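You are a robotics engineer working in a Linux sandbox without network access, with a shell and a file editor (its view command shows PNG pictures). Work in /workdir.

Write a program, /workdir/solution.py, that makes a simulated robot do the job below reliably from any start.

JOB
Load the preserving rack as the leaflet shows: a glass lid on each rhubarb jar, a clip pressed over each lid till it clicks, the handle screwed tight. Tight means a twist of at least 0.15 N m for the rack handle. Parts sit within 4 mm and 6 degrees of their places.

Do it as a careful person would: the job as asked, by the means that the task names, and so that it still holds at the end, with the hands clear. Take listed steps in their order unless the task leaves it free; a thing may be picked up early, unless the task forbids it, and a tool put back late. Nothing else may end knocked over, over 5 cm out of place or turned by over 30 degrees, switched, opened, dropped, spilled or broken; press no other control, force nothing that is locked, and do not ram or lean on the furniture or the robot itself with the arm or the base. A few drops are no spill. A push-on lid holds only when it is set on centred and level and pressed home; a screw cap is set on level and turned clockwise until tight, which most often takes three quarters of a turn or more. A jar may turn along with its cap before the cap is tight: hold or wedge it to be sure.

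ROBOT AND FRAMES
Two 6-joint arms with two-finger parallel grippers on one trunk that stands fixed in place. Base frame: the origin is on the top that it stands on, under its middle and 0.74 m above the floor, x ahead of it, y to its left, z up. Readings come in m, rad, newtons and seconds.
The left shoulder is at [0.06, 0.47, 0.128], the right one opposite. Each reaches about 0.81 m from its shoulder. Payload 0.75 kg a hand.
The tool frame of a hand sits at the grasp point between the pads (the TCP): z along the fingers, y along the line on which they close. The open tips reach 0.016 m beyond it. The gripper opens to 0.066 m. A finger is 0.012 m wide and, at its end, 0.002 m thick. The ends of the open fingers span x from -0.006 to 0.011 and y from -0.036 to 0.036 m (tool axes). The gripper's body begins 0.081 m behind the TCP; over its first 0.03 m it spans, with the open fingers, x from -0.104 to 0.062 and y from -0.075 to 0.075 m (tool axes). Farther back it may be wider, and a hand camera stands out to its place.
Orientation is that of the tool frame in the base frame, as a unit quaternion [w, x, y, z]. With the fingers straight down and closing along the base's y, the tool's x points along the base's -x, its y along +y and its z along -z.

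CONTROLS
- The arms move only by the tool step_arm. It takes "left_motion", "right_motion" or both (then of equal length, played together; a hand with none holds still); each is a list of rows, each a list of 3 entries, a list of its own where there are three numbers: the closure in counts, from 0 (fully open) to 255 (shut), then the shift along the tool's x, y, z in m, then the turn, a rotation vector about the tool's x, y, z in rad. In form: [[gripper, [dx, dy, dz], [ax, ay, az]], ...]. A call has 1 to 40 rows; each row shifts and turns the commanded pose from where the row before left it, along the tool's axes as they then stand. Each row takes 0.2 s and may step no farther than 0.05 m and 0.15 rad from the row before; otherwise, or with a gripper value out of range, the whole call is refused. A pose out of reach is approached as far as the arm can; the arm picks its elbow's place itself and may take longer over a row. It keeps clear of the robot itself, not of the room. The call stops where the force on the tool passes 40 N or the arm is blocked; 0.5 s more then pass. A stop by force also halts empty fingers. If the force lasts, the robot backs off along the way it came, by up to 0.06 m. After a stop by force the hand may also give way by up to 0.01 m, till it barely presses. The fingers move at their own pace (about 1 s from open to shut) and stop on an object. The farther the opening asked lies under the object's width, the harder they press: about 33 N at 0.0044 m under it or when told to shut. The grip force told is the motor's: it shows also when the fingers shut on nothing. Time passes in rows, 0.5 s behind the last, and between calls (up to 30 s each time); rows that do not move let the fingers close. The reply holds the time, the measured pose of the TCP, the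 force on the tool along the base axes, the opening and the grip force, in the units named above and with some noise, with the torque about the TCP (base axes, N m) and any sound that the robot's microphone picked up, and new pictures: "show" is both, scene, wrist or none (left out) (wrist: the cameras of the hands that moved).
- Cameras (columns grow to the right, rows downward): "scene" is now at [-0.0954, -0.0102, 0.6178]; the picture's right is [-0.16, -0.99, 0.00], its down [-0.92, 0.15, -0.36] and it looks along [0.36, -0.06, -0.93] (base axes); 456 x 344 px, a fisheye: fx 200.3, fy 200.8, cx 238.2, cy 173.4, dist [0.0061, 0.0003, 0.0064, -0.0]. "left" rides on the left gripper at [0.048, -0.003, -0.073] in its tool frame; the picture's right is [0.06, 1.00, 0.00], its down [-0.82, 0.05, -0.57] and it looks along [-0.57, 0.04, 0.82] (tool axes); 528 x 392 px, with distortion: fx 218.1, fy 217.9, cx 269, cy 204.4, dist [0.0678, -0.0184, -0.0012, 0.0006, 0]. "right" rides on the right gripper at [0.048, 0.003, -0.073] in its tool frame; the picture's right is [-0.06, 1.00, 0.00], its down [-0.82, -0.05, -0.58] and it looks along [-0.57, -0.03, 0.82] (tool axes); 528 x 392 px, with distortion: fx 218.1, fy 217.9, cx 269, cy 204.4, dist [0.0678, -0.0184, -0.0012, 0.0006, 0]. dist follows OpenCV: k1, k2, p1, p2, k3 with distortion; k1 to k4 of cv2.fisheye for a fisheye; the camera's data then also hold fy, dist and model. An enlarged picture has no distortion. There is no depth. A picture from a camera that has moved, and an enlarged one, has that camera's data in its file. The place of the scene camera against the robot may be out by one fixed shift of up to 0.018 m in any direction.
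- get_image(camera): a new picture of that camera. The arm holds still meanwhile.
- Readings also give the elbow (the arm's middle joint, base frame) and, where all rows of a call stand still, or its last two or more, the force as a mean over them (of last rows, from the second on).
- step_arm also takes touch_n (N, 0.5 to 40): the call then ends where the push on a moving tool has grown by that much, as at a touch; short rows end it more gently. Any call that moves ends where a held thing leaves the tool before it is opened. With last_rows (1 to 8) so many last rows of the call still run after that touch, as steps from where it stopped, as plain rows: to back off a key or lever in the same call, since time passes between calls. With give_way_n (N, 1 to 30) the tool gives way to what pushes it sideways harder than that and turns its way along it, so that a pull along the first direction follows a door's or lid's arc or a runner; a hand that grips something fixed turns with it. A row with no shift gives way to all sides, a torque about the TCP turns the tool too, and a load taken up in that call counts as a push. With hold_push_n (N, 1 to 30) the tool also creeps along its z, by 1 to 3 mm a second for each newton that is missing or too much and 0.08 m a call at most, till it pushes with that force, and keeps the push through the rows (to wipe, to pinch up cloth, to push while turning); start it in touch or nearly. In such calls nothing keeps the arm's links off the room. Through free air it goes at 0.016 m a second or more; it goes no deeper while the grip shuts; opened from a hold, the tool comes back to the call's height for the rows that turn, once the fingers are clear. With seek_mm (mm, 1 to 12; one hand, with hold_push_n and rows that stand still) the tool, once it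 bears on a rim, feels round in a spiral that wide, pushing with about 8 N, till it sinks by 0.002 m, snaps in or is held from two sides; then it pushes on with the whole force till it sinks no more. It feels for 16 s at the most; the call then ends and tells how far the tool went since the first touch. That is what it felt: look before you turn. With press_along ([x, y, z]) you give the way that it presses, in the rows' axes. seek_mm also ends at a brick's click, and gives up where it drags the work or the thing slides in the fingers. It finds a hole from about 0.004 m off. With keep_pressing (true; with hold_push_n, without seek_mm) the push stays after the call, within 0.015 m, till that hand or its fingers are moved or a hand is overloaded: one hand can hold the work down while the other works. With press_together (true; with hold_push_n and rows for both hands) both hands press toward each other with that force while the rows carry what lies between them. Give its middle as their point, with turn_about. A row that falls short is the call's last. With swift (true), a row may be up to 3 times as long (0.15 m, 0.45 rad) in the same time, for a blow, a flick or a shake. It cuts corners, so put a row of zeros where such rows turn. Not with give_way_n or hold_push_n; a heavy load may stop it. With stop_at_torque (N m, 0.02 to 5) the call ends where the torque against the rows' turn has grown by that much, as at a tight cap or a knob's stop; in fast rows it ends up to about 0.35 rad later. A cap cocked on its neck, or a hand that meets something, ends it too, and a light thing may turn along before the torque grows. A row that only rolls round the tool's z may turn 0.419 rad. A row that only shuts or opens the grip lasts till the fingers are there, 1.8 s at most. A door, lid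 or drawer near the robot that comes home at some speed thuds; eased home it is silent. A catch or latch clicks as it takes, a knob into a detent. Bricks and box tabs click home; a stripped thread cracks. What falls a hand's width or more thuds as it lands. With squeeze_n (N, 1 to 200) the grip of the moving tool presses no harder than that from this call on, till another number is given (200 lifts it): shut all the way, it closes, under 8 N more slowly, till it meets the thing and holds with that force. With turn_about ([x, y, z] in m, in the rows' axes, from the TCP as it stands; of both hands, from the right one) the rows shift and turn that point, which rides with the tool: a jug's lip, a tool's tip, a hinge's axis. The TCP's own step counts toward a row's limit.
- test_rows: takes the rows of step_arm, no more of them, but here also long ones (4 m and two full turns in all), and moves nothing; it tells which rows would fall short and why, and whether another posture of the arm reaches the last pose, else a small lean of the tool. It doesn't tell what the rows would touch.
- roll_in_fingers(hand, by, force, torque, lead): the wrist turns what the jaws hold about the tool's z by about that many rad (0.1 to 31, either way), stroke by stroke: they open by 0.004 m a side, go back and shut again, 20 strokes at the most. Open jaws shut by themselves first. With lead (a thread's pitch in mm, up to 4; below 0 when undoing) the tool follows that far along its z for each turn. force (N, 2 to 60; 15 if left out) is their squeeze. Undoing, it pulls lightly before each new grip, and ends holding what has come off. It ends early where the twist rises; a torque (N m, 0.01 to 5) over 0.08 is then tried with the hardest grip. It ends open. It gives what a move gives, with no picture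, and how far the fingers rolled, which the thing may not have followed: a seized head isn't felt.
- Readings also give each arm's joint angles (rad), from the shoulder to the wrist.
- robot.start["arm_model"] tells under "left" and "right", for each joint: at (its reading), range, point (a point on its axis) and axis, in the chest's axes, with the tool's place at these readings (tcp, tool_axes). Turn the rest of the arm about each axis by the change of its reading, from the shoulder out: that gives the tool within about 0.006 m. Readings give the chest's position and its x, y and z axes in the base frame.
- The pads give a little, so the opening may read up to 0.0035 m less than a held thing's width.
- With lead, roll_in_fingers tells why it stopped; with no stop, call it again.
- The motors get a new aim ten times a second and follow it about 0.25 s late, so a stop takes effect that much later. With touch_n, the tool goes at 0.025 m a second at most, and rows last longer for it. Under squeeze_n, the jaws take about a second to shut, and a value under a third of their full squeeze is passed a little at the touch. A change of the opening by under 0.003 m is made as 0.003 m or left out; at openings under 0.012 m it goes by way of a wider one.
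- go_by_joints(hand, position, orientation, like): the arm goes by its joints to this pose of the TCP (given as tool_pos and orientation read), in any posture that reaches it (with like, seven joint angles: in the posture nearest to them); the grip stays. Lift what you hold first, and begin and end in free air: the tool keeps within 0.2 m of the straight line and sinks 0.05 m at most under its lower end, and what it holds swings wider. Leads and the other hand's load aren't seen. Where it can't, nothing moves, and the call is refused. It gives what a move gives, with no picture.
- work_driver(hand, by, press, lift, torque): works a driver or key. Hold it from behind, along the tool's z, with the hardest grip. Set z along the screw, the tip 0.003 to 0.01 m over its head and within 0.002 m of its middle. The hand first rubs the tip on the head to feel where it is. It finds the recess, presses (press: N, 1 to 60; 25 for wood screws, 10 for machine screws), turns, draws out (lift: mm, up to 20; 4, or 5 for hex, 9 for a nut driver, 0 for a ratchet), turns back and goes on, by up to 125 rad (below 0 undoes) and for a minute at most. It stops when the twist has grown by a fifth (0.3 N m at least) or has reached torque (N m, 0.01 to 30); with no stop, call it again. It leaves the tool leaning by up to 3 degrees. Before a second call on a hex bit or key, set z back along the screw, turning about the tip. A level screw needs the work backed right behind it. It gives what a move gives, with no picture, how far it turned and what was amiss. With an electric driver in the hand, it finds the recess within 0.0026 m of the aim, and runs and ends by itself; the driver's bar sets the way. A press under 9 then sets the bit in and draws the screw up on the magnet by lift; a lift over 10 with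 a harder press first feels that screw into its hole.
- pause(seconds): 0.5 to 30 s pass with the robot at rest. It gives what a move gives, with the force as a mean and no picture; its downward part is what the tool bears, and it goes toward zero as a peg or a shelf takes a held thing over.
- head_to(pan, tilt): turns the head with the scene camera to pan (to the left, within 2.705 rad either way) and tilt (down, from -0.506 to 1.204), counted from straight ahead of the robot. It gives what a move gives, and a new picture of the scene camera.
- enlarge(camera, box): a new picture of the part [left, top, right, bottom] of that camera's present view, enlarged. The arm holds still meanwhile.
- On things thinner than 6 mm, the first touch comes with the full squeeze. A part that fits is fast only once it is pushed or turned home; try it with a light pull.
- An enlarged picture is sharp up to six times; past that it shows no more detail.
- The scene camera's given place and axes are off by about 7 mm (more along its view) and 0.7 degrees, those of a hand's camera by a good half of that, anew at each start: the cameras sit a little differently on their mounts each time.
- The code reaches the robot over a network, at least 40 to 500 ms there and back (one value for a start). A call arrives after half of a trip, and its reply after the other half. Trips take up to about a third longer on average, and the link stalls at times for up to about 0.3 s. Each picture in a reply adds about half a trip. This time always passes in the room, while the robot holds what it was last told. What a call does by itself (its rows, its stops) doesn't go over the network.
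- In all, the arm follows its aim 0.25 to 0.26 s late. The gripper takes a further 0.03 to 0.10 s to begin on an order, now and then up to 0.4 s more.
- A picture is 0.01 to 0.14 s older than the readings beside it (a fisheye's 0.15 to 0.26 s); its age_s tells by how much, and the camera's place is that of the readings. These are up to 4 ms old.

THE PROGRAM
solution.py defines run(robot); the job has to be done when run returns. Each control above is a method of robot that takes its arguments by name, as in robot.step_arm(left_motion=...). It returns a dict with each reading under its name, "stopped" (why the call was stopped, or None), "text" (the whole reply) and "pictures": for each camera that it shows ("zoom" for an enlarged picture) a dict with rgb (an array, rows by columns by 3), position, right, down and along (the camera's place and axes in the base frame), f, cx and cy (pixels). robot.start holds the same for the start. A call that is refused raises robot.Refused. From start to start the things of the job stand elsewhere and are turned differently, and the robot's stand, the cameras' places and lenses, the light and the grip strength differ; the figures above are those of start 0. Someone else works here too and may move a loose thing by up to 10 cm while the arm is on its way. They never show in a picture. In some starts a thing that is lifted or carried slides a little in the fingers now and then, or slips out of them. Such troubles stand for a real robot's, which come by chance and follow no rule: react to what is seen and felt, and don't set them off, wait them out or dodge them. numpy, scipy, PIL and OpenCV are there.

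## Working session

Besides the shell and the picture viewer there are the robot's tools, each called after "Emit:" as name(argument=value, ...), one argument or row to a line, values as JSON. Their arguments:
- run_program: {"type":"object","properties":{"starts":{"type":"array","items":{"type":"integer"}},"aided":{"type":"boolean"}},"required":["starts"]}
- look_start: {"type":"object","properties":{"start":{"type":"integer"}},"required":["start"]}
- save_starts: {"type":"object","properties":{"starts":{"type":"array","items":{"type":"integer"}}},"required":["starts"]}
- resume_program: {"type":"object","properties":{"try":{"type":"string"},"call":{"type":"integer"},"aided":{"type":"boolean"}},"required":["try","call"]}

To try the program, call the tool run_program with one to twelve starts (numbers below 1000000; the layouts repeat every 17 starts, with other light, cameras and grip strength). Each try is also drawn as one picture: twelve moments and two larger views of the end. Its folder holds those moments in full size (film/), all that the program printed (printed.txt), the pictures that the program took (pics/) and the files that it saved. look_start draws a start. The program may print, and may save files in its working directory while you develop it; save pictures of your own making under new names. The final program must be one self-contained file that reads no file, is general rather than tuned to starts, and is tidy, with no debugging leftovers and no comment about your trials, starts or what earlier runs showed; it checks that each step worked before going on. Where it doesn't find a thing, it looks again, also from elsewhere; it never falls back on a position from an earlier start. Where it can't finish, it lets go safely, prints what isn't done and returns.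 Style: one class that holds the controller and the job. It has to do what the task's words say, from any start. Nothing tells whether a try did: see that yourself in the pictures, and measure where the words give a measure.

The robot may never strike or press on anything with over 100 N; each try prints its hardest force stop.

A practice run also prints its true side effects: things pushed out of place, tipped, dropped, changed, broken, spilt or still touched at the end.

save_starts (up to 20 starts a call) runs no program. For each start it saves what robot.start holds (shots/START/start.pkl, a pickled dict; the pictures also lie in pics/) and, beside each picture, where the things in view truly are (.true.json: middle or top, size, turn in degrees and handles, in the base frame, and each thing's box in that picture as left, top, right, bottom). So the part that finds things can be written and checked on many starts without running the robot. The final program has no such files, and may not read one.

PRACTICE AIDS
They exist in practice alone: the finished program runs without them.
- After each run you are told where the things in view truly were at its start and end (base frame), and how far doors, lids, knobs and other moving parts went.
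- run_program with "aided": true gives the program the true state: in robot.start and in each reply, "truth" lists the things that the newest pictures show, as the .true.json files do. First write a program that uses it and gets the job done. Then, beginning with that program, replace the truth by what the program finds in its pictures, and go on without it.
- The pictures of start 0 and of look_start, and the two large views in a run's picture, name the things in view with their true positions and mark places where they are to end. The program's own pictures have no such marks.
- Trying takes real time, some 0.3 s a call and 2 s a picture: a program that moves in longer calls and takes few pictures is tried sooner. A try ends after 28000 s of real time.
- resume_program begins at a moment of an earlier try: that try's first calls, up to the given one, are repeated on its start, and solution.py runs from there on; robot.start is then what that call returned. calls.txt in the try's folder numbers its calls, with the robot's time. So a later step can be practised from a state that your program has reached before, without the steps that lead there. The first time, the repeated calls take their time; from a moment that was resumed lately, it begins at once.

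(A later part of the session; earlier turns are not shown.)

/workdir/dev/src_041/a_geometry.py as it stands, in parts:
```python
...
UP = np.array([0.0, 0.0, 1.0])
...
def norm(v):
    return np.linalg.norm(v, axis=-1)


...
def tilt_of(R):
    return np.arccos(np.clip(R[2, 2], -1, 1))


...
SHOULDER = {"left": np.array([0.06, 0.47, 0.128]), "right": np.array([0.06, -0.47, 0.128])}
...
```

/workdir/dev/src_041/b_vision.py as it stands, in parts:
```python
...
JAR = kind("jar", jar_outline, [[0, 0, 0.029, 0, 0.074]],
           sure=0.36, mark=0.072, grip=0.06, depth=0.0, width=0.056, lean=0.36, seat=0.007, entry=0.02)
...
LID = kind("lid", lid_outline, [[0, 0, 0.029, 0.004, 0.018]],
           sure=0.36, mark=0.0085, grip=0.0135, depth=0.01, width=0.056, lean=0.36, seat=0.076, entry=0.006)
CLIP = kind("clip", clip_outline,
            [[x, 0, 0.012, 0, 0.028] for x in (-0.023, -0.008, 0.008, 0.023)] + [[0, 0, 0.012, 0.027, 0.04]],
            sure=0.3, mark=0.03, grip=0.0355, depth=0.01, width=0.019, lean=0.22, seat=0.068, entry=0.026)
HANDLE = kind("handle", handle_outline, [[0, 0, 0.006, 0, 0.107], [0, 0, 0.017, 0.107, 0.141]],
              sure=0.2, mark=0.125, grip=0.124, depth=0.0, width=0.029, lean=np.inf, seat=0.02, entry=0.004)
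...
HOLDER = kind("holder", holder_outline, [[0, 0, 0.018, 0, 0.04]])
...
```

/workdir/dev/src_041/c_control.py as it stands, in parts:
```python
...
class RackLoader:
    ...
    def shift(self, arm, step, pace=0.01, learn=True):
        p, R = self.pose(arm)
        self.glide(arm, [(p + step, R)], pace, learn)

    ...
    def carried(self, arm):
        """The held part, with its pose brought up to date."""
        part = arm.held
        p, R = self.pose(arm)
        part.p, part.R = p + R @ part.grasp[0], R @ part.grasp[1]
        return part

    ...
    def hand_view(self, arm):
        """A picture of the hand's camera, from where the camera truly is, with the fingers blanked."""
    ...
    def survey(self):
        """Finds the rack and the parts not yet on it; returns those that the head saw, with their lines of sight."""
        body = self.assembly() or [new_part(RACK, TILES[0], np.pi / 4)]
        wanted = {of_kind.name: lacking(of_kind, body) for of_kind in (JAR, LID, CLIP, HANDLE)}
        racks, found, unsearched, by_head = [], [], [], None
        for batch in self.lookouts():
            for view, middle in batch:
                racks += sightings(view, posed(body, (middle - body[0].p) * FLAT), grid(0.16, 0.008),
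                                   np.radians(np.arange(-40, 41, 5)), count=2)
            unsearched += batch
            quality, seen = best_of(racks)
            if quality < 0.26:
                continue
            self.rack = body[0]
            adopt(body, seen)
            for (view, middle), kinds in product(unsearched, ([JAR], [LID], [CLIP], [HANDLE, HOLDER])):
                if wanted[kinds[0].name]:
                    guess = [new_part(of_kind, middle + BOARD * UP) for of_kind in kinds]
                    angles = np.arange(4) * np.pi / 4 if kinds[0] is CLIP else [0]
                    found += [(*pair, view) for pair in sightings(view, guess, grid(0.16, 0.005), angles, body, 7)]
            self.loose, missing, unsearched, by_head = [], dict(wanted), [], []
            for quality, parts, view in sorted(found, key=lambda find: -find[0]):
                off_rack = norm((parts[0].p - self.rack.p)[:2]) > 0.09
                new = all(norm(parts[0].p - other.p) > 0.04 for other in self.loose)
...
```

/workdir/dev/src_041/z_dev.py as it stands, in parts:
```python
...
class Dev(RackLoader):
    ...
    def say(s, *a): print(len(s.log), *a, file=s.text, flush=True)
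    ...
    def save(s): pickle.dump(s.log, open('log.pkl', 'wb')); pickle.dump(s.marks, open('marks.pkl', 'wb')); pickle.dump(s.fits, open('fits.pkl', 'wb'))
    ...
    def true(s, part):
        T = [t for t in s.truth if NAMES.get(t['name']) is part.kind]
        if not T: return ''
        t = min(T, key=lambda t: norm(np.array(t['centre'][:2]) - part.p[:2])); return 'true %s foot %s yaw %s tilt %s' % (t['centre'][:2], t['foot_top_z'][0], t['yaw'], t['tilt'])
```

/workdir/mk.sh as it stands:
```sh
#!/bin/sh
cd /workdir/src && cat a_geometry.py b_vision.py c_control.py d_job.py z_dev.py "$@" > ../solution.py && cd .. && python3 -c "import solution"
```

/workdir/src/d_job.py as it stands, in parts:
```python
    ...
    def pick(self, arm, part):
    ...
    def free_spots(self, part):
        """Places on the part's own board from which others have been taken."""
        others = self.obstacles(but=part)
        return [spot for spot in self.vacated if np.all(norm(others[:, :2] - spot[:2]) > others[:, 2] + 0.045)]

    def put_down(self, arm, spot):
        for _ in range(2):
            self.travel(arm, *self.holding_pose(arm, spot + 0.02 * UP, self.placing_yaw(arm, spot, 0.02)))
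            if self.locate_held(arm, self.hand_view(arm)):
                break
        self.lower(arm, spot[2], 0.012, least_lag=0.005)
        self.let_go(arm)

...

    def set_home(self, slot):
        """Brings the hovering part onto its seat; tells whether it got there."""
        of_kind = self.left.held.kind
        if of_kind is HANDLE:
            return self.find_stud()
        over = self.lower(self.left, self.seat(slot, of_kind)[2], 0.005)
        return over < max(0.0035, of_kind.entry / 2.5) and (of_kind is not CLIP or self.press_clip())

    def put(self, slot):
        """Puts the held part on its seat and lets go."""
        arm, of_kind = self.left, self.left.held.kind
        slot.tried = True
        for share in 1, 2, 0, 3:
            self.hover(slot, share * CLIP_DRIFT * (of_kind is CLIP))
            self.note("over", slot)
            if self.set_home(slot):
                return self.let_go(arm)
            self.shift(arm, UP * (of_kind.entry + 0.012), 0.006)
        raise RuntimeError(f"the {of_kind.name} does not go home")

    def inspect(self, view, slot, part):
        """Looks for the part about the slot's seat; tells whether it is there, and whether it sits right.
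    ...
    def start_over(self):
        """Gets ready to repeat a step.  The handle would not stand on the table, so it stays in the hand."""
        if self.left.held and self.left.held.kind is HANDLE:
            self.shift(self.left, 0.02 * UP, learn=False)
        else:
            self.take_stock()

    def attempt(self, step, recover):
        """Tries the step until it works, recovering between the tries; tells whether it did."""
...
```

```bash
cd /workdir/src; python3 - <<'E'
import sys
sys.path.insert(0,'../tools'); from sub import sub
sub('d_job.py',
'''    def set_home(self, slot):''',
'''    def regrasp_handle(self):
        """Stands the handle on a near place and takes it from above: a leaning hand's camera misses its foot."""
        arm, handle = self.left, self.left.held
        spots = self.free_spots(handle) or self.vacated
        self.put_down(arm, min(spots, key=lambda spot: norm(spot - SHOULDER["left"])))
        self.pick(arm, handle)

    def set_home(self, slot):''',
'''            self.shift(arm, UP * (of_kind.entry + 0.012), 0.006)
''',
'''            self.shift(arm, UP * (of_kind.entry + 0.012), 0.006)
            if of_kind is HANDLE and tilt_of(-arm.held.grasp[1]) > 0.5:
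                self.regrasp_handle()
''',
'''The handle would not stand on the table, so it stays in the hand.''',
'''The handle topples easily, so it stays in the hand.''')
sub('c_control.py',
'''        racks, found, unsearched, by_head = [], [], [], None
''',
'''        handle = [HANDLE] if self.stud.tried else [HANDLE, HOLDER]
        racks, found, unsearched, by_head = [], [], [], None
''',
'''([JAR], [LID], [CLIP], [HANDLE, HOLDER])):''','''([JAR], [LID], [CLIP], handle)):''')
E
cat > t11.py <<'E'
class T(Dev):
    calls = 0
    def let_go(s, arm):
        part = arm.held
        if part and part.kind is HANDLE:
            s.hand_view(arm); s.say('BEFORE RELEASE', s.true(s.carried(arm)), 'est tilt %.1f lean %.0f' % (np.degrees(tilt_of(part.R)), np.degrees(tilt_of(-part.grasp[1]))))
        super().let_go(arm)
        if part and part.kind is HANDLE:
            s.hand_view(arm); s.say('AFTER RELEASE', s.true(part))
    def find_stud(s):
        global STUD_SEARCH
        s.calls += 1
        if s.calls == 1:
            keep, STUD_SEARCH = STUD_SEARCH, [(2, 2), (-3, 2), (2, -2), (-3, -2)] * 2
            r = super().find_stud(); STUD_SEARCH = keep; s.say('FORCED MISS', r); return False
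        return super().find_stud()
def run(robot):
    s = T(robot)
    try:
        if all(s.attempt(step, s.withdraw) for step in (s.get_ready, s.park_leaflet, s.take_stock)):
            lid = min((p for p in s.loose if p.kind is LID), key=lambda p: norm(p.p - SHOULDER['left']))
            s.pick(s.left, lid); s.put_down(s.left, np.array([.33, .42, s.rack.p[2]]))
            print(s.attempt(partial(s.load, HANDLE), s.start_over))
    finally: s.save()
E
cd ..; ./mk.sh t11.py
```

```text
(no output)
```

Emit:
run_program(
  starts=[208,14,5,13,2,7],
  aided=true,
)

```text
start 208: the program ran to its end; ended at 881 s after 452 calls; force stops 0; side effects: none; picture: runs/042_start208/film.png
truly, at the start (base frame, m): preserving rack middle [0.379, 0.111, 0.014], turned 29.0 degrees; rhubarb jar middle [0.159, -0.11, 0.047], turned 57.0 degrees; glass lid middle [0.594, 0.152, 0.018], turned 39.0 degrees; rhubarb jar middle [0.24, -0.049, 0.047], turned 25.0 degrees; glass lid middle [0.658, 0.218, 0.018], turned 39.0 degrees; rhubarb jar middle [0.223, -0.209, 0.047], turned 70.0 degrees; glass lid middle [0.533, 0.226, 0.018], turned 39.0 degrees; rhubarb jar middle [0.308, -0.138, 0.047], turned 37.0 degrees; glass lid middle [0.598, 0.292, 0.018], turned 39.0 degrees; spring clip middle [0.757, 0.26, 0.029], turned 43.0 degrees; spring clip middle [0.718, 0.308, 0.029], turned 34.0 degrees; spring clip middle [0.678, 0.356, 0.029], turned 41.0 degrees; spring clip middle [0.639, 0.404, 0.029], turned 36.0 degrees; rack handle middle [0.057, -0.148, 0.08], turned 45.0 degrees; preserving rack leaflet middle [0.183, 0.263, 0.133], turned 43.0 degrees
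truly, at the end (base frame, m): preserving rack middle [0.37, 0.125, 0.014], turned 27.0 degrees; rhubarb jar middle [0.159, -0.11, 0.047], turned 57.0 degrees; glass lid middle [0.594, 0.152, 0.018], turned 39.0 degrees; rhubarb jar middle [0.24, -0.049, 0.047], turned 25.0 degrees; glass lid middle [0.658, 0.218, 0.018], turned 39.0 degrees; rhubarb jar middle [0.223, -0.209, 0.047], turned 70.0 degrees; glass lid middle [0.33, 0.422, 0.009], turned 60.0 degrees; rhubarb jar middle [0.308, -0.138, 0.047], turned 37.0 degrees; glass lid middle [0.598, 0.292, 0.018], turned 39.0 degrees; spring clip middle [0.757, 0.26, 0.029], turned 43.0 degrees; spring clip middle [0.718, 0.308, 0.029], turned 34.0 degrees; spring clip middle [0.678, 0.356, 0.029], turned 41.0 degrees; spring clip middle [0.639, 0.404, 0.029], turned 36.0 degrees; rack handle middle [0.524, -0.032, 0.012], turned 30.0 degrees; lid board middle [0.617, 0.281, 0.005], turned 39.0 degrees; jar board middle [0.191, -0.141, 0.025], turned 45.0 degrees
At 596 s: the handle does not sit right.
At 692 s: no handle is in sight.
At 784 s: no handle is in sight.
At 880 s: no handle is in sight.
False

start 14: the simulator could not run this start; take another

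start 5: the program ran to its end; ended at 588 s after 388 calls; force stops 0; side effects: none; picture: runs/042_start5/film.png
truly, at the start (base frame, m): preserving rack middle [0.338, 0.11, 0.014], turned 37.0 degrees; rhubarb jar middle [0.159, -0.11, 0.047], turned 57.0 degrees; glass lid middle [0.612, 0.134, 0.018], turned 47.0 degrees; rhubarb jar middle [0.24, -0.049, 0.047], turned 25.0 degrees; glass lid middle [0.668, 0.208, 0.018], turned 47.0 degrees; rhubarb jar middle [0.223, -0.209, 0.047], turned 70.0 degrees; glass lid middle [0.543, 0.199, 0.018], turned 47.0 degrees; rhubarb jar middle [0.308, -0.138, 0.047], turned 37.0 degrees; glass lid middle [0.598, 0.273, 0.018], turned 47.0 degrees; spring clip middle [0.76, 0.263, 0.029], turned 51.0 degrees; spring clip middle [0.714, 0.306, 0.029], turned 42.0 degrees; spring clip middle [0.669, 0.348, 0.029], turned 49.0 degrees; spring clip middle [0.623, 0.39, 0.029], turned 44.0 degrees; rack handle middle [0.057, -0.148, 0.08], turned 45.0 degrees; preserving rack leaflet middle [0.274, 0.355, 0.133], turned 47.0 degrees; jar board middle [0.191, -0.141, 0.025], turned 45.0 degrees
truly, at the end (base frame, m): preserving rack middle [0.335, 0.111, 0.014], turned 35.0 degrees; rhubarb jar middle [0.159, -0.11, 0.047], turned 57.0 degrees; glass lid middle [0.612, 0.134, 0.018], turned 47.0 degrees; rhubarb jar middle [0.24, -0.049, 0.047], turned 25.0 degrees; glass lid middle [0.668, 0.208, 0.018], turned 47.0 degrees; rhubarb jar middle [0.223, -0.209, 0.047], turned 70.0 degrees; glass lid middle [0.33, 0.416, 0.009], turned 69.0 degrees; rhubarb jar middle [0.308, -0.138, 0.047], turned 37.0 degrees; glass lid middle [0.598, 0.273, 0.018], turned 47.0 degrees; spring clip middle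 [0.76, 0.263, 0.029], turned 51.0 degrees; spring clip middle [0.714, 0.306, 0.029], turned 42.0 degrees; spring clip middle [0.669, 0.348, 0.029], turned 49.0 degrees; spring clip middle [0.623, 0.39, 0.029], turned 44.0 degrees; rack handle middle [0.335, 0.111, 0.091], turned 83.0 degrees; jar board middle [0.191, -0.141, 0.025], turned 45.0 degrees; lid board middle [0.618, 0.265, 0.005], turned 47.0 degrees
True

start 13: the simulator could not run this start; take another

start 2: the simulator could not run this start; take another

start 7: the simulator could not run this start; take another
```

```bash
cd /workdir; for r in 208 5; do echo == $r; grep -v "glide\|TEXT\|found" runs/042_start$r/notes.txt | awk '/grip handle/{f=1} f' | grep -v "^[0-9]* over\|lowered" | cut -c1-170 | head -120; done
```

```text
== 208
80 grip handle 0.0303 28.0
82 held handle shift [-0.9 -1.2  1.5] turn [ 0.5 -0.5 -0.3] q 0.29 skew [-2.   2.3  0. ]
84 held handle shift [ 1.1  0.9 -0.6] turn [-0.3  0.3  0.1] q 0.30 skew [-2.   2.3  0. ]
84 locate rack shift [-2.9  3.4  4.2] turn [0.  0.1 1.5] q 0.49 skew [-2.   2.3  0. ]
84 locate rack shift [-2.9  3.4  4.2] turn [0.  0.1 1.5] q 0.49 skew [-2.   2.3  0. ]
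86 held handle shift [-0.3 -0.8  0.4] turn [ 0.3 -0.2 -0.2] q 0.32 skew [-2.   2.2  0. ]
86 locate rack shift [ 0.2 -1.9 -1.2] turn [ 0.4 -0.2 -0.1] q 0.37 skew [-2.   2.2  0. ]
86 locate rack shift [-0.3 -0.3 -0. ] turn [ 0.5 -0.2  0.3] q 0.42 skew [-2.   2.2  0. ]
86 locate rack shift [-0.9  1.4  2.8] turn [0.  0.2 0.2] q 0.32 skew [-2.   2.2  0. ]
86 locate rack shift [ 0.2 -0.5 -0.6] turn [ 0.3 -0.   0.2] q 0.26 skew [-2.   2.2  0. ]
86 wide [np.float64(0.43), np.float64(0.42), np.float64(0.32), np.float64(0.26)] [0. 0. 0.]
86 locate rack shift [ 0.2 -1.9 -1.2] turn [ 0.4 -0.2 -0.1] q 0.37 skew [-2.   2.2  0. ]
88 held handle shift [0.3 0.  0.1] turn [ 0.  -0.1 -0. ] q 0.33 skew [-2.3  2.1  0. ]
88 locate rack shift [-0.4 -0.3 -0.7] turn [-0.6 -0.2 -0.1] q 0.39 skew [-2.3  2.1  0. ]
88 locate rack shift [-0.4 -0.3 -0.7] turn [-0.6 -0.2 -0.1] q 0.39 skew [-2.3  2.1  0. ]
93 TRUE true [0.38, 0.111] foot 0.027 yaw 76.0 tilt 1 true [0.379, 0.111] foot 0.0 yaw 29.0 tilt 0
103 TRUE true [0.382, 0.107] foot 0.025 yaw 76.0 tilt 1 true [0.379, 0.111] foot 0.0 yaw 29.0 tilt 0
103 down handle [ 2.4 -5.9  4.1] tilt 0.6
105 TRUE true [0.384, 0.111] foot 0.027 yaw 76.0 tilt 1 true [0.379, 0.111] foot 0.0 yaw 29.0 tilt 0
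111 held handle shift [ 3.2  0.4 -2.1] turn [-0.2  1.9  0.1] q 0.32 skew [-2.2  2.4  0. ]
111 TRUE true [0.384, 0.111] foot 0.025 yaw 76.0 tilt 1 true [0.379, 0.111] foot 0.0 yaw 29.0 tilt 0
111 down handle [3.4 0.4 4.5] tilt 1.1
118 TRUE true [0.381, 0.116] foot 0.028 yaw 76.0 tilt 1 true [0.379, 0.111] foot 0.0 yaw 29.0 tilt 0
126 held handle shift [ 5.  -0.8 -3.8] turn [ 0.3  2.8 -0.2] q 0.27 skew [-2.2  2.4  0. ]
126 TRUE true [0.382, 0.114] foot 0.024 yaw 76.0 tilt 2 true [0.379, 0.111] foot 0.0 yaw 29.0 tilt 0
126 down handle [-0.7  6.1  5. ] tilt 3.2
134 TRUE true [0.379, 0.107] foot 0.026 yaw 76.0 tilt 2 true [0.379, 0.111] foot 0.0 yaw 29.0 tilt 0
141 held handle shift [ 1.5 -0.3 -0.9] turn [ 0.1  1.  -0.1] q 0.27 skew [-2.2  2.4  0. ]
141 TRUE true [0.38, 0.108] foot 0.025 yaw 76.0 tilt 1 true [0.379, 0.111] foot 0.0 yaw 29.0 tilt 0
141 down handle [-0.8 -3.2  5.1] tilt 0.6
148 TRUE true [0.376, 0.114] foot 0.027 yaw 76.0 tilt 1 true [0.379, 0.111] foot 0.0 yaw 29.0 tilt 0
158 held handle shift [ 2.8 -1.1 -1.8] turn [ 0.3  1.6 -0.2] q 0.20 skew [-2.2  2.4  0. ]
158 TRUE true [0.38, 0.115] foot 0.02 yaw 77.0 tilt 0 true [0.38, 0.115] foot 0.0 yaw 31.0 tilt 0
158 down handle [-2.2  4.   0.3] tilt 1.1
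158 FORCED MISS True
161 held handle shift [-0.3  0.7  0.4] turn [-0.1 -0.2  0.1] q 0.26 skew [-2.2  2.4  0. ]
169 BEFORE RELEASE true [0.542, 0.228] foot 0.009 yaw 105.0 tilt 1 est tilt 1.3 lean 35
173 AFTER RELEASE true [0.543, 0.228] foot 0.009 yaw 105.0 tilt 0
175 locate handle shift [4.1 6.6 0. ] turn [0.6 0.2 1.4] q 0.36 skew [-2.2  2.4  0. ]
177 locate handle shift [ 1.2 -0.8 -2.7] turn [ 0.4  0.3 -0.2] q 0.32 skew [-2.4  2.2  0. ]
185 grip handle 0.0303 7.0
187 held handle shift [-0.5 -0.1  1.3] turn [ 0.2 -0.  -0. ] q 0.34 skew [-2.6  1.9  0. ]
189 held handle shift [-0.  -0.6  0.1] turn [ 0.2  0.  -0. ] q 0.32 skew [-2.6  1.9  0. ]
189 locate rack shift [ 1.1  5.5 -1.2] turn [-0.7  0.2  1.4] q 0.42 skew [-2.6  1.9  0. ]
189 locate rack shift [ 1.1  5.5 -1.2] turn [-0.7  0.2  1.4] q 0.42 skew [-2.6  1.9  0. ]
191 held handle shift [ 0.6 -0.   0.1] turn [ 0.   0.2 -0. ] q 0.26 skew [-2.2  2.1  0. ]
191 locate rack shift [-0.   0.5 -0.5] turn [-0.6 -0.1  0. ] q 0.42 skew [-2.2  2.1  0. ]
191 locate rack shift [-0.   0.5 -0.5] turn [-0.6 -0.1  0. ] q 0.42 skew [-2.2  2.1  0. ]
193 held handle shift [-1.3  1.2 -0.1] turn [-0.4 -0.4  0. ] q 0.23 skew [-2.   2.4  0. ]
193 locate rack shift [-0.1  0.1  0.2] turn [-0.6  0.4  0. ] q 0.41 skew [-2.   2.4  0. ]
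193 locate rack shift [-0.1  0.1  0.2] turn [-0.6  0.4  0. ] q 0.41 skew [-2.   2.4  0. ]
194 TRUE true [0.377, 0.121] foot 0.028 yaw 74.0 tilt 2 true [0.376, 0.117] foot 0.0 yaw 30.0 tilt 0
207 TRUE true [0.376, 0.117] foot 0.02 yaw 74.0 tilt 0 true [0.376, 0.117] foot 0.0 yaw 30.0 tilt 0
207 down handle [-1.1 -5.6 -1.3] tilt 0.2
214 TRUE true [0.376, 0.122] foot 0.023 yaw 75.0 tilt 1 true [0.375, 0.119] foot 0.0 yaw 29.0 tilt 0
222 held handle shift [ 2.6 -1.6 -1.5] turn [ 0.7  1.1 -0.1] q 0.19 skew [-1.6  2.5  0. ]
222 TRUE true [0.377, 0.121] foot 0.02 yaw 75.0 tilt 2 true [0.375, 0.119] foot 0.0 yaw 29.0 tilt 0
222 down handle [ 0.1  0.7 -0.2] tilt 0.5
225 TRUE true [0.377, 0.121] foot 0.021 yaw 75.0 tilt 2 true [0.375, 0.119] foot 0.0 yaw 29.0 tilt 0
232 held handle shift [ 2.3  2.2 -0.2] turn [-1.   1.3  0.2] q 0.24 skew [-1.6  2.5  0. ]
232 TRUE true [0.374, 0.12] foot 0.02 yaw 75.0 tilt 0 true [0.374, 0.12] foot 0.0 yaw 29.0 tilt 0
232 down handle [-3.   0.  -0.5] tilt 1.1
239 TRUE true [0.375, 0.121] foot 0.025 yaw 75.0 tilt 2 true [0.373, 0.124] foot 0.0 yaw 29.0 tilt 0
244 held handle shift [ 5.6  0.4 -1. ] turn [-0.2  2.9  0. ] q 0.22 skew [-1.6  2.5  0. ]
244 TRUE true [0.376, 0.119] foot 0.024 yaw 75.0 tilt 2 true [0.373, 0.124] foot 0.0 yaw 29.0 tilt 0
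244 down handle [ 2.8 -2.8  4.7] tilt 2.6
252 TRUE true [0.377, 0.125] foot 0.025 yaw 75.0 tilt 1 true [0.373, 0.124] foot 0.0 yaw 29.0 tilt 0
260 held handle shift [ 2.9 -1.3 -1. ] turn [ 0.6  1.5 -0.1] q 0.20 skew [-1.6  2.5  0. ]
260 TRUE true [0.378, 0.123] foot 0.024 yaw 76.0 tilt 1 true [0.373, 0.124] foot 0.0 yaw 29.0 tilt 0
260 down handle [ 3.  -3.5  4.1] tilt 2.2
268 TRUE true [0.373, 0.124] foot 0.02 yaw 76.0 tilt 0 true [0.373, 0.124] foot 0.0 yaw 29.0 tilt 0
274 held handle shift [ 1.2  1.4 -0. ] turn [-0.6  0.8  0.2] q 0.22 skew [-1.6  2.5  0. ]
274 TRUE true [0.373, 0.124] foot 0.02 yaw 76.0 tilt 0 true [0.373, 0.124] foot 0.0 yaw 29.0 tilt 0
274 down handle [-2.2  1.3 -0.7] tilt 1.1
281 TRUE true [0.375, 0.124] foot 0.022 yaw 75.0 tilt 4 true [0.37, 0.125] foot 0.0 yaw 27.0 tilt 0
288 held handle shift [-5.7 -1.2  1.1] turn [ 0.5 -2.8 -0.1] q 0.21 skew [-1.6  2.5  0. ]
288 TRUE true [0.376, 0.123] foot 0.02 yaw 76.0 tilt 6 true [0.37, 0.125] foot 0.0 yaw 27.0 tilt 0
288 down handle [ 4.  -5.4 -0.1] tilt 2.0
296 TRUE true [0.374, 0.125] foot 0.024 yaw 76.0 tilt 5 true [0.37, 0.125] foot 0.0 yaw 27.0 tilt 0
303 held handle shift [-3.5  1.1  0.4] turn [-0.3 -1.4  0. ] q 0.19 skew [-1.6  2.5  0. ]
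303 TRUE true [0.374, 0.122] foot 0.023 yaw 76.0 tilt 6 true [0.37, 0.125] foot 0.0 yaw 27.0 tilt 0
303 down handle [  6.4 -11.3   4.3] tilt 4.5
311 TRUE true [0.373, 0.128] foot 0.023 yaw 75.0 tilt 8 true [0.37, 0.125] foot 0.0 yaw 27.0 tilt 0
318 held handle shift [-3.2 -0.2  0.4] turn [ 0.1 -1.3 -0. ] q 0.18 skew [-1.6  2.5  0. ]
318 TRUE true [0.374, 0.127] foot 0.023 yaw 75.0 tilt 9 true [0.37, 0.125] foot 0.0 yaw 27.0 tilt 0
318 down handle [ 6.4 -8.9  3.7] tilt 4.0
326 TRUE true [0.371, 0.127] foot 0.022 yaw 75.0 tilt 14 true [0.37, 0.125] foot 0.0 yaw 27.0 tilt 0
339 held handle shift [ 4.9 -2.  -0.5] turn [ 0.8  2.3 -0.2] q 0.19 skew [-1.6  2.5  0. ]
339 TRUE true [0.37, 0.129] foot 0.006 yaw 75.0 tilt 14 true [0.37, 0.125] foot 0.0 yaw 27.0 tilt 0
339 down handle [ -5.8   3.1 -14.2] tilt 4.1
347 TRUE true [0.373, 0.13] foot 0.021 yaw 75.0 tilt 10 true [0.37, 0.125] foot 0.0 yaw 27.0 tilt 0
357 held handle shift [ 2.3  0.5 -0.8] turn [-0.3  1.   0.1] q 0.23 skew [-1.6  2.5  0. ]
357 TRUE true [0.374, 0.13] foot 0.012 yaw 75.0 tilt 10 true [0.37, 0.125] foot 0.0 yaw 27.0 tilt 0
357 down handle [ 2.1  2.  -6.6] tilt 0.6
358 BEFORE RELEASE true [0.374, 0.13] foot 0.012 yaw 75.0 tilt 10 est tilt 0.6 lean 13
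362 AFTER RELEASE true [0.524, -0.032] foot -0.015 yaw 30.0 tilt 85
363 locate rack shift [-3.6  2.2 -2.3] turn [ 0.2  0.3 -0.5] q 0.21 skew [-1.6  2.5  0. ]
363 locate rack shift [-0.  -0.2 -0. ] turn [-0.1 -0.5  0. ] q 0.43 skew [-1.6  2.5  0. ]
363 locate rack shift [ 2.9 15.1 -2.5] turn [ -0.1  -0.5 -12.3] q 0.19 skew [-1.6  2.5  0. ]
363 locate rack shift [  9.3 -17.7   0.6] turn [-0.7 -0.2  1.6] q 0.41 skew [-1.6  2.5  0. ]
363 wide [0.35, np.float64(0.43), np.float64(0.19), np.float64(0.41)] [-5.7  7.1 -0.2]
363 locate rack shift [-0.  -0.2 -0. ] turn [-0.1 -0.5  0. ] q 0.43 skew [-1.6  2.5  0. ]
363 locate handle shift [-4.9  1.8 -8.1] turn [-0.1 -1.3  0.1] q 0.08 skew [-1.7  2.8  0. ]
363 inspect handle [-4.9  1.8 -8.1] [-6.5  5.1 -2. ] [1.3 2.3] 0.08 true [0.524, -0.032] foot -0.015 yaw 30.0 tilt 85
365 locate rack shift [-0.3 -2.1 -0.9] turn [ 0.4 -0.6 -0.3] q 0.39 skew [-1.7  2.8  0. ]
365 locate rack shift [-0.3 -2.1 -0.9] turn [ 0.4 -0.6 -0.3] q 0.39 skew [-1.7  2.8  0. ]
365 locate handle shift [ -7.6 -12.2   6.3] turn [-0.2  0.4  0.1] q 0.10 skew [-2.2  2.8  0. ]
365 inspect handle [ -7.6 -12.2   6.3] [ -1.6 -19.7   2. ] [0.4 2.6] 0.1 true [0.524, -0.032] foot -0.015 yaw 30.0 tilt 85
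365 TROUBLE the handle does not sit right ['load']
378 survey 0.45 [372.9 120.2  -5.2] {'jar': 0, 'lid': 0, 'clip': 0, 'handle': 1}
381 survey 0.45 [372.9 120.2  -5.2] {'jar': 0, 'lid': 0, 'clip': 0, 'handle': 1}
384 survey 0.45 [372.9 120.2  -5.2] {'jar': 0, 'lid': 0, 'clip': 0, 'handle': 1}
387 survey 0.45 [372.9 120.2  -5.2] {'jar': 0, 'lid': 0, 'clip': 0, 'handle': 1}
389 locate rack shift [-3.4 -0.4  4.3] turn [ 0.2 -0.   0.2] q 0.40 skew [-2.2  2.8  0. ]
389 locate rack shift [-3.4 -0.4  4.3] turn [ 0.2 -0.   0.2] q 0.40 skew [-2.2  2.8  0. ]
390 lens 0.55 [-7.1  5.3  7.8]
392 locate rack shift [ 0.   0.2 -0.1] turn [ 0.1 -0.   0.1] q 0.40 skew [-2.2  2.8  0. ]
392 locate rack shift [ 0.   0.2 -0.1] turn [ 0.1 -0.   0.1] q 0.40 skew [-2.2  2.8  0. ]
392 error [-3.4 -0.4  4.3]
394 locate rack shift [ 0.1 -0.2  0.1] turn [-0.1 -0.2  0.1] q 0.41 skew [-2.3  2.7  0. ]
== 5
77 grip handle 0.0304 26.0
79 held handle shift [0.7 0.2 0.3] turn [-0.   0.4  0. ] q 0.43 skew [-4.4 -2.1 -0. ]
81 held handle shift [1.9 0.4 2.9] turn [-0.3  0.   0.1] q 0.24 skew [-4.4 -2.1 -0. ]
81 locate rack shift [ 1.3  0.6 -2.9] turn [ 0.1 -0.1  1.8] q 0.43 skew [-4.4 -2.1 -0. ]
81 locate rack shift [ 1.3  0.6 -2.9] turn [ 0.1 -0.1  1.8] q 0.43 skew [-4.4 -2.1 -0. ]
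87 held handle shift [ 0.  -0.   0.2] turn [ 0.  -0.1 -0. ] q 0.32 skew [-4.5 -2.1 -0. ]
87 locate rack shift [-0.5  0.1  0. ] turn [-0.4 -0.3 -0.2] q 0.41 skew [-4.5 -2.1 -0. ]
87 locate rack shift [-0.5  0.1  0. ] turn [-0.4 -0.3 -0.2] q 0.41 skew [-4.5 -2.1 -0. ]
92 held handle shift [ 0.6 -0.4 -0.3] turn [ 0.2  0.3 -0.1] q 0.28 skew [-4.5 -1.8  0. ]
92 locate rack shift [-1.  -1.4  0. ] turn [-0.2 -0.3 -0.5] q 0.41 skew [-4.5 -1.8  0. ]
92 locate rack shift [-1.  -1.4  0. ] turn [-0.2 -0.3 -0.5] q 0.41 skew [-4.5 -1.8  0. ]
96 TRUE true [0.338, 0.111] foot 0.025 yaw 81.0 tilt 1 true [0.338, 0.11] foot 0.0 yaw 37.0 tilt 0
104 TRUE true [0.342, 0.109] foot 0.025 yaw 82.0 tilt 1 true [0.338, 0.11] foot 0.0 yaw 37.0 tilt 0
104 down handle [ 4.3 -3.6  5.5] tilt 0.6
109 TRUE true [0.341, 0.113] foot 0.028 yaw 82.0 tilt 1 true [0.338, 0.11] foot 0.0 yaw 37.0 tilt 0
116 held handle shift [ 4.2  0.1 -2.3] turn [ 0.1  2.2 -0. ] q 0.26 skew [-4.5 -1.6  0. ]
116 TRUE true [0.342, 0.111] foot 0.025 yaw 82.0 tilt 1 true [0.338, 0.11] foot 0.0 yaw 37.0 tilt 0
116 down handle [2.9 1.2 5.4] tilt 0.7
123 TRUE true [0.339, 0.117] foot 0.027 yaw 82.0 tilt 2 true [0.338, 0.11] foot 0.0 yaw 37.0 tilt 0
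130 held handle shift [-0.2 -0.9 -0.1] turn [ 0.3  0.1 -0.2] q 0.27 skew [-4.5 -1.6  0. ]
130 TRUE true [0.34, 0.117] foot 0.024 yaw 82.0 tilt 1 true [0.338, 0.11] foot 0.0 yaw 37.0 tilt 0
130 down handle [1.6 4.8 5.3] tilt 0.6
136 TRUE true [0.338, 0.108] foot 0.029 yaw 82.0 tilt 1 true [0.338, 0.11] foot 0.0 yaw 37.0 tilt 0
144 held handle shift [ 3.4  0.6 -1.9] turn [-0.2  1.8  0.1] q 0.27 skew [-4.5 -1.6  0. ]
144 TRUE true [0.338, 0.106] foot 0.025 yaw 82.0 tilt 1 true [0.338, 0.11] foot 0.0 yaw 37.0 tilt 0
144 down handle [-1.5 -4.6  5.3] tilt 1.2
149 TRUE true [0.334, 0.114] foot 0.028 yaw 82.0 tilt 1 true [0.338, 0.11] foot 0.0 yaw 37.0 tilt 0
156 held handle shift [ 0.9 -0.1 -0.3] turn [ 0.1  0.4 -0. ] q 0.27 skew [-4.5 -1.6  0. ]
156 TRUE true [0.336, 0.112] foot 0.025 yaw 83.0 tilt 1 true [0.338, 0.11] foot 0.0 yaw 37.0 tilt 0
156 down handle [-3.4  1.1  4.9] tilt 0.9
161 TRUE true [0.345, 0.111] foot 0.028 yaw 83.0 tilt 1 true [0.338, 0.11] foot 0.0 yaw 37.0 tilt 0
168 held handle shift [ 2.4  0.3 -1.4] turn [-0.   1.3  0. ] q 0.27 skew [-4.5 -1.6  0. ]
168 TRUE true [0.346, 0.11] foot 0.025 yaw 83.0 tilt 1 true [0.338, 0.11] foot 0.0 yaw 37.0 tilt 0
168 down handle [4.6 0.8 4.9] tilt 1.9
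174 TRUE true [0.339, 0.118] foot 0.029 yaw 84.0 tilt 3 true [0.338, 0.11] foot 0.0 yaw 37.0 tilt 0
181 held handle shift [ 1.9 -0.5 -1.3] turn [ 0.1  0.9 -0.1] q 0.29 skew [-4.5 -1.6  0. ]
181 TRUE true [0.341, 0.116] foot 0.024 yaw 84.0 tilt 2 true [0.338, 0.11] foot 0.0 yaw 37.0 tilt 0
181 down handle [0.6 4.6 4.7] tilt 0.5
183 TRUE true [0.338, 0.108] foot 0.027 yaw 84.0 tilt 2 true [0.338, 0.11] foot 0.0 yaw 37.0 tilt 0
190 held handle shift [0.2 0.4 0.1] turn [-0.1  0.4  0.1] q 0.29 skew [-4.5 -1.6  0. ]
190 TRUE true [0.34, 0.106] foot 0.025 yaw 84.0 tilt 2 true [0.338, 0.11] foot 0.0 yaw 37.0 tilt 0
190 down handle [ 0.5 -6.2  4.9] tilt 0.2
197 TRUE true [0.332, 0.115] foot 0.029 yaw 84.0 tilt 2 true [0.338, 0.11] foot 0.0 yaw 37.0 tilt 0
205 held handle shift [-0.1 -0.7 -0.1] turn [ 0.3  0.3 -0.2] q 0.25 skew [-4.5 -1.6  0. ]
205 TRUE true [0.335, 0.113] foot 0.023 yaw 84.0 tilt 2 true [0.338, 0.11] foot 0.0 yaw 37.0 tilt 0
205 down handle [-3.1 -2.1  3.6] tilt 1.3
205 FORCED MISS False
208 held handle shift [ 1.   0.8 -0.5] turn [-0.3  0.6  0.2] q 0.35 skew [-4.5 -1.6  0. ]
218 BEFORE RELEASE true [0.546, 0.202] foot 0.009 yaw 109.0 tilt 0 est tilt 1.0 lean 34
222 AFTER RELEASE true [0.547, 0.202] foot 0.009 yaw 109.0 tilt 0
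224 locate handle shift [-1.7  4.2  5.8] turn [0.4 1.  0.5] q 0.36 skew [-4.5 -1.6  0. ]
226 locate handle shift [ 0.6  0.2 -1.7] turn [0.3 0.7 0.1] q 0.33 skew [-4.4 -2.2 -0. ]
231 grip handle 0.0304 10.0
233 held handle shift [ 0.7 -0.8 -0.1] turn [ 0.5  0.2 -0.1] q 0.37 skew [-4.4 -2.7 -0. ]
235 held handle shift [ 0.3 -0.8  1.1] turn [ 0.2  0.2 -0. ] q 0.27 skew [-4.4 -2.7 -0. ]
235 locate rack shift [3.  0.  2.9] turn [-0.2  0.1  0.4] q 0.40 skew [-4.4 -2.7 -0. ]
235 locate rack shift [3.  0.  2.9] turn [-0.2  0.1  0.4] q 0.40 skew [-4.4 -2.7 -0. ]
243 held handle shift [-0.3  0.4  0.2] turn [-0.1  0.1  0. ] q 0.27 skew [-4.3 -2.6 -0. ]
243 locate rack shift [-0.   0.6  0.4] turn [-1.1 -0.2 -0. ] q 0.44 skew [-4.3 -2.6 -0. ]
243 locate rack shift [-0.   0.6  0.4] turn [-1.1 -0.2 -0. ] q 0.44 skew [-4.3 -2.6 -0. ]
251 held handle shift [ 0.4  0.  -0.2] turn [-0.   0.1  0. ] q 0.23 skew [-4. -2. -0.]
251 locate rack shift [-0.2 -0.2  0. ] turn [-0.5  0.3 -0.3] q 0.43 skew [-4. -2. -0.]
251 locate rack shift [-0.2 -0.2  0. ] turn [-0.5  0.3 -0.3] q 0.43 skew [-4. -2. -0.]
254 TRUE true [0.338, 0.114] foot 0.028 yaw 82.0 tilt 2 true [0.338, 0.11] foot 0.0 yaw 37.0 tilt 0
262 TRUE true [0.341, 0.11] foot 0.025 yaw 82.0 tilt 1 true [0.338, 0.11] foot 0.0 yaw 37.0 tilt 0
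262 down handle [ 5.2 -5.7  3.9] tilt 1.7
269 TRUE true [0.334, 0.117] foot 0.028 yaw 82.0 tilt 2 true [0.338, 0.11] foot 0.0 yaw 37.0 tilt 0
276 held handle shift [ 2.   0.7 -1.1] turn [-0.2  1.2  0. ] q 0.20 skew [-3.6 -1.9 -0. ]
276 TRUE true [0.335, 0.116] foot 0.025 yaw 82.0 tilt 1 true [0.338, 0.11] foot 0.0 yaw 37.0 tilt 0
276 down handle [-1.1 -0.1  4.4] tilt 1.6
283 TRUE true [0.333, 0.121] foot 0.027 yaw 82.0 tilt 1 true [0.338, 0.11] foot 0.0 yaw 37.0 tilt 0
290 held handle shift [1.2 0.4 0.3] turn [-0.   0.6 -0. ] q 0.21 skew [-3.6 -1.9 -0. ]
290 TRUE true [0.334, 0.118] foot 0.025 yaw 83.0 tilt 1 true [0.338, 0.11] foot 0.0 yaw 37.0 tilt 0
290 down handle [-1.8  2.2  3.9] tilt 1.4
297 TRUE true [0.336, 0.116] foot 0.027 yaw 82.0 tilt 1 true [0.338, 0.11] foot 0.0 yaw 37.0 tilt 0
304 held handle shift [ 0.8 -0.2  0. ] turn [-0.1  0.5  0. ] q 0.18 skew [-3.6 -1.9 -0. ]
304 TRUE true [0.337, 0.114] foot 0.025 yaw 83.0 tilt 1 true [0.338, 0.11] foot 0.0 yaw 37.0 tilt 0
304 down handle [ 2.3 -3.1  3.5] tilt 1.3
311 TRUE true [0.333, 0.121] foot 0.028 yaw 83.0 tilt 2 true [0.338, 0.11] foot 0.0 yaw 37.0 tilt 0
318 held handle shift [ 4.7 -0.1 -1. ] turn [ 0.   2.4 -0. ] q 0.27 skew [-3.6 -1.9 -0. ]
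318 TRUE true [0.335, 0.119] foot 0.025 yaw 83.0 tilt 2 true [0.338, 0.11] foot 0.0 yaw 37.0 tilt 0
318 down handle [-2.1  4.6  3.4] tilt 0.8
320 TRUE true [0.335, 0.114] foot 0.028 yaw 83.0 tilt 2 true [0.338, 0.11] foot 0.0 yaw 37.0 tilt 0
327 held handle shift [ 4.1  0.4 -1.4] turn [-0.2  2.2  0.1] q 0.26 skew [-3.6 -1.9 -0. ]
327 TRUE true [0.336, 0.112] foot 0.024 yaw 83.0 tilt 3 true [0.338, 0.11] foot 0.0 yaw 37.0 tilt 0
327 down handle [-2.1 -0.3  3.3] tilt 2.1
333 TRUE true [0.334, 0.121] foot 0.029 yaw 83.0 tilt 1 true [0.338, 0.11] foot 0.0 yaw 37.0 tilt 0
340 held handle shift [3.7 0.7 0.5] turn [-0.3  1.3  0.1] q 0.23 skew [-3.6 -1.9 -0. ]
340 TRUE true [0.336, 0.119] foot 0.025 yaw 83.0 tilt 1 true [0.338, 0.11] foot 0.0 yaw 37.0 tilt 0
340 down handle [-0.9  3.4  2.7] tilt 0.4
347 TRUE true [0.338, 0.115] foot 0.029 yaw 83.0 tilt 1 true [0.338, 0.11] foot 0.0 yaw 37.0 tilt 0
354 held handle shift [ 3.5  1.1 -1.1] turn [-0.4  1.6  0.1] q 0.24 skew [-3.6 -1.9 -0. ]
354 TRUE true [0.338, 0.114] foot 0.025 yaw 83.0 tilt 1 true [0.338, 0.11] foot 0.0 yaw 37.0 tilt 0
354 down handle [0.2 1.6 2.6] tilt 1.4
361 TRUE true [0.339, 0.112] foot 0.028 yaw 83.0 tilt 1 true [0.338, 0.11] foot 0.0 yaw 37.0 tilt 0
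368 held handle shift [ 2.7  0.8 -1.3] turn [-0.3  1.2  0.1] q 0.23 skew [-3.6 -1.9 -0. ]
368 TRUE true [0.339, 0.112] foot 0.024 yaw 83.0 tilt 1 true [0.338, 0.11] foot 0.0 yaw 37.0 tilt 0
368 down handle [-0.3  2.   2.3] tilt 2.5
371 TRUE true [0.338, 0.112] foot 0.029 yaw 84.0 tilt 3 true [0.338, 0.11] foot 0.0 yaw 37.0 tilt 0
382 held handle shift [ 4.3  1.2 -2.9] turn [-0.6  2.4  0.3] q 0.31 skew [-3.6 -1.9 -0. ]
382 TRUE true [0.335, 0.111] foot 0.02 yaw 83.0 tilt 0 true [0.335, 0.111] foot 0.0 yaw 35.0 tilt 0
382 down handle [-5.6 -0.5 -2. ] tilt 1.7
383 BEFORE RELEASE true [0.335, 0.111] foot 0.02 yaw 83.0 tilt 0 est tilt 1.7 lean 24
387 AFTER RELEASE true [0.335, 0.111] foot 0.02 yaw 83.0 tilt 0
388 locate rack shift [-3.6 -0.1 -2.7] turn [-0.3 -0.7 -1.5] q 0.41 skew [-3.6 -1.9 -0. ]
388 locate rack shift [-3.6 -0.1 -2.7] turn [-0.3 -0.7 -1.5] q 0.41 skew [-3.6 -1.9 -0. ]
388 locate handle shift [-0.4 -3.7  0.2] turn [ 2.4  1.1 -0.1] q 0.33 skew [-3.8 -1.5  0. ]
388 inspect handle [-0.4 -3.7  0.2] [-0.4 -3.7  0.2] [2.7 1. ] 0.33 true [0.335, 0.111] foot 0.02 yaw 83.0 tilt 0
```

```bash
cd /workdir; python3 - <<'E'
import cv2,numpy as np,glob
ims=[]
for r,n in ((5,116),(5,233),(5,251),(5,276),(208,187),(208,222)):
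    im=cv2.imread(glob.glob(f'runs/042_start{r}/v{n:03d}_held*')[0]); im=im[200:784,330:760].copy(); cv2.putText(im,f'{r}:{n}',(5,25),0,.8,(0,0,255),2); ims.append(im)
cv2.imwrite('view/a.png',np.vstack([np.hstack(ims[:3]),np.hstack(ims[3:])]))
E
```

```text
(no output)
```

View /workdir/view/a.png

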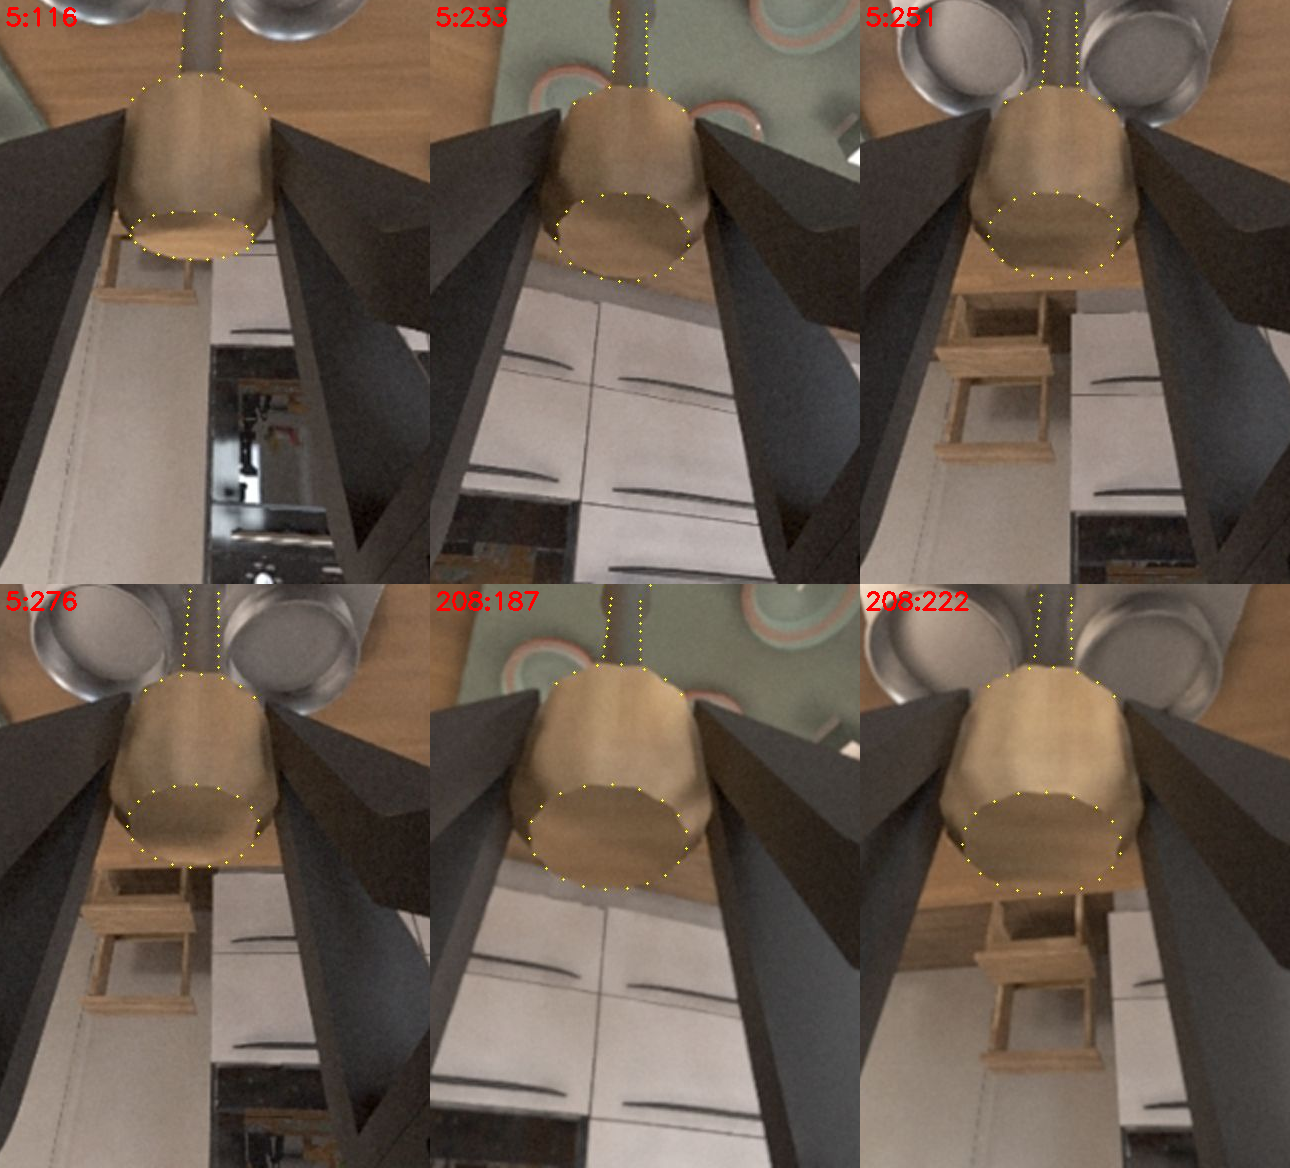

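```bash
cd /workdir; python3 - <<'E'
import cv2,numpy as np,glob
ims=[]
for r,n in ((5,79),(5,92),(5,116),(5,144),(5,233),(5,251),(5,276),(5,327),(208,187),(208,193),(208,222),(208,288)):
    im=cv2.imread(glob.glob(f'runs/042_start{r}/v{n:03d}_held*')[0]); y=0 if n<160 else 90; im=cv2.resize(im[y:y+200,440:610],None,fx=2,fy=2,interpolation=cv2.INTER_CUBIC); cv2.putText(im,f'{r}:{n}',(5,25),0,.8,(0,0,255),2); ims.append(im)
cv2.imwrite('view/a.png',np.vstack([np.hstack(ims[i:i+4]) for i in (0,4,8)]))
E
```

```text
(no output)
```

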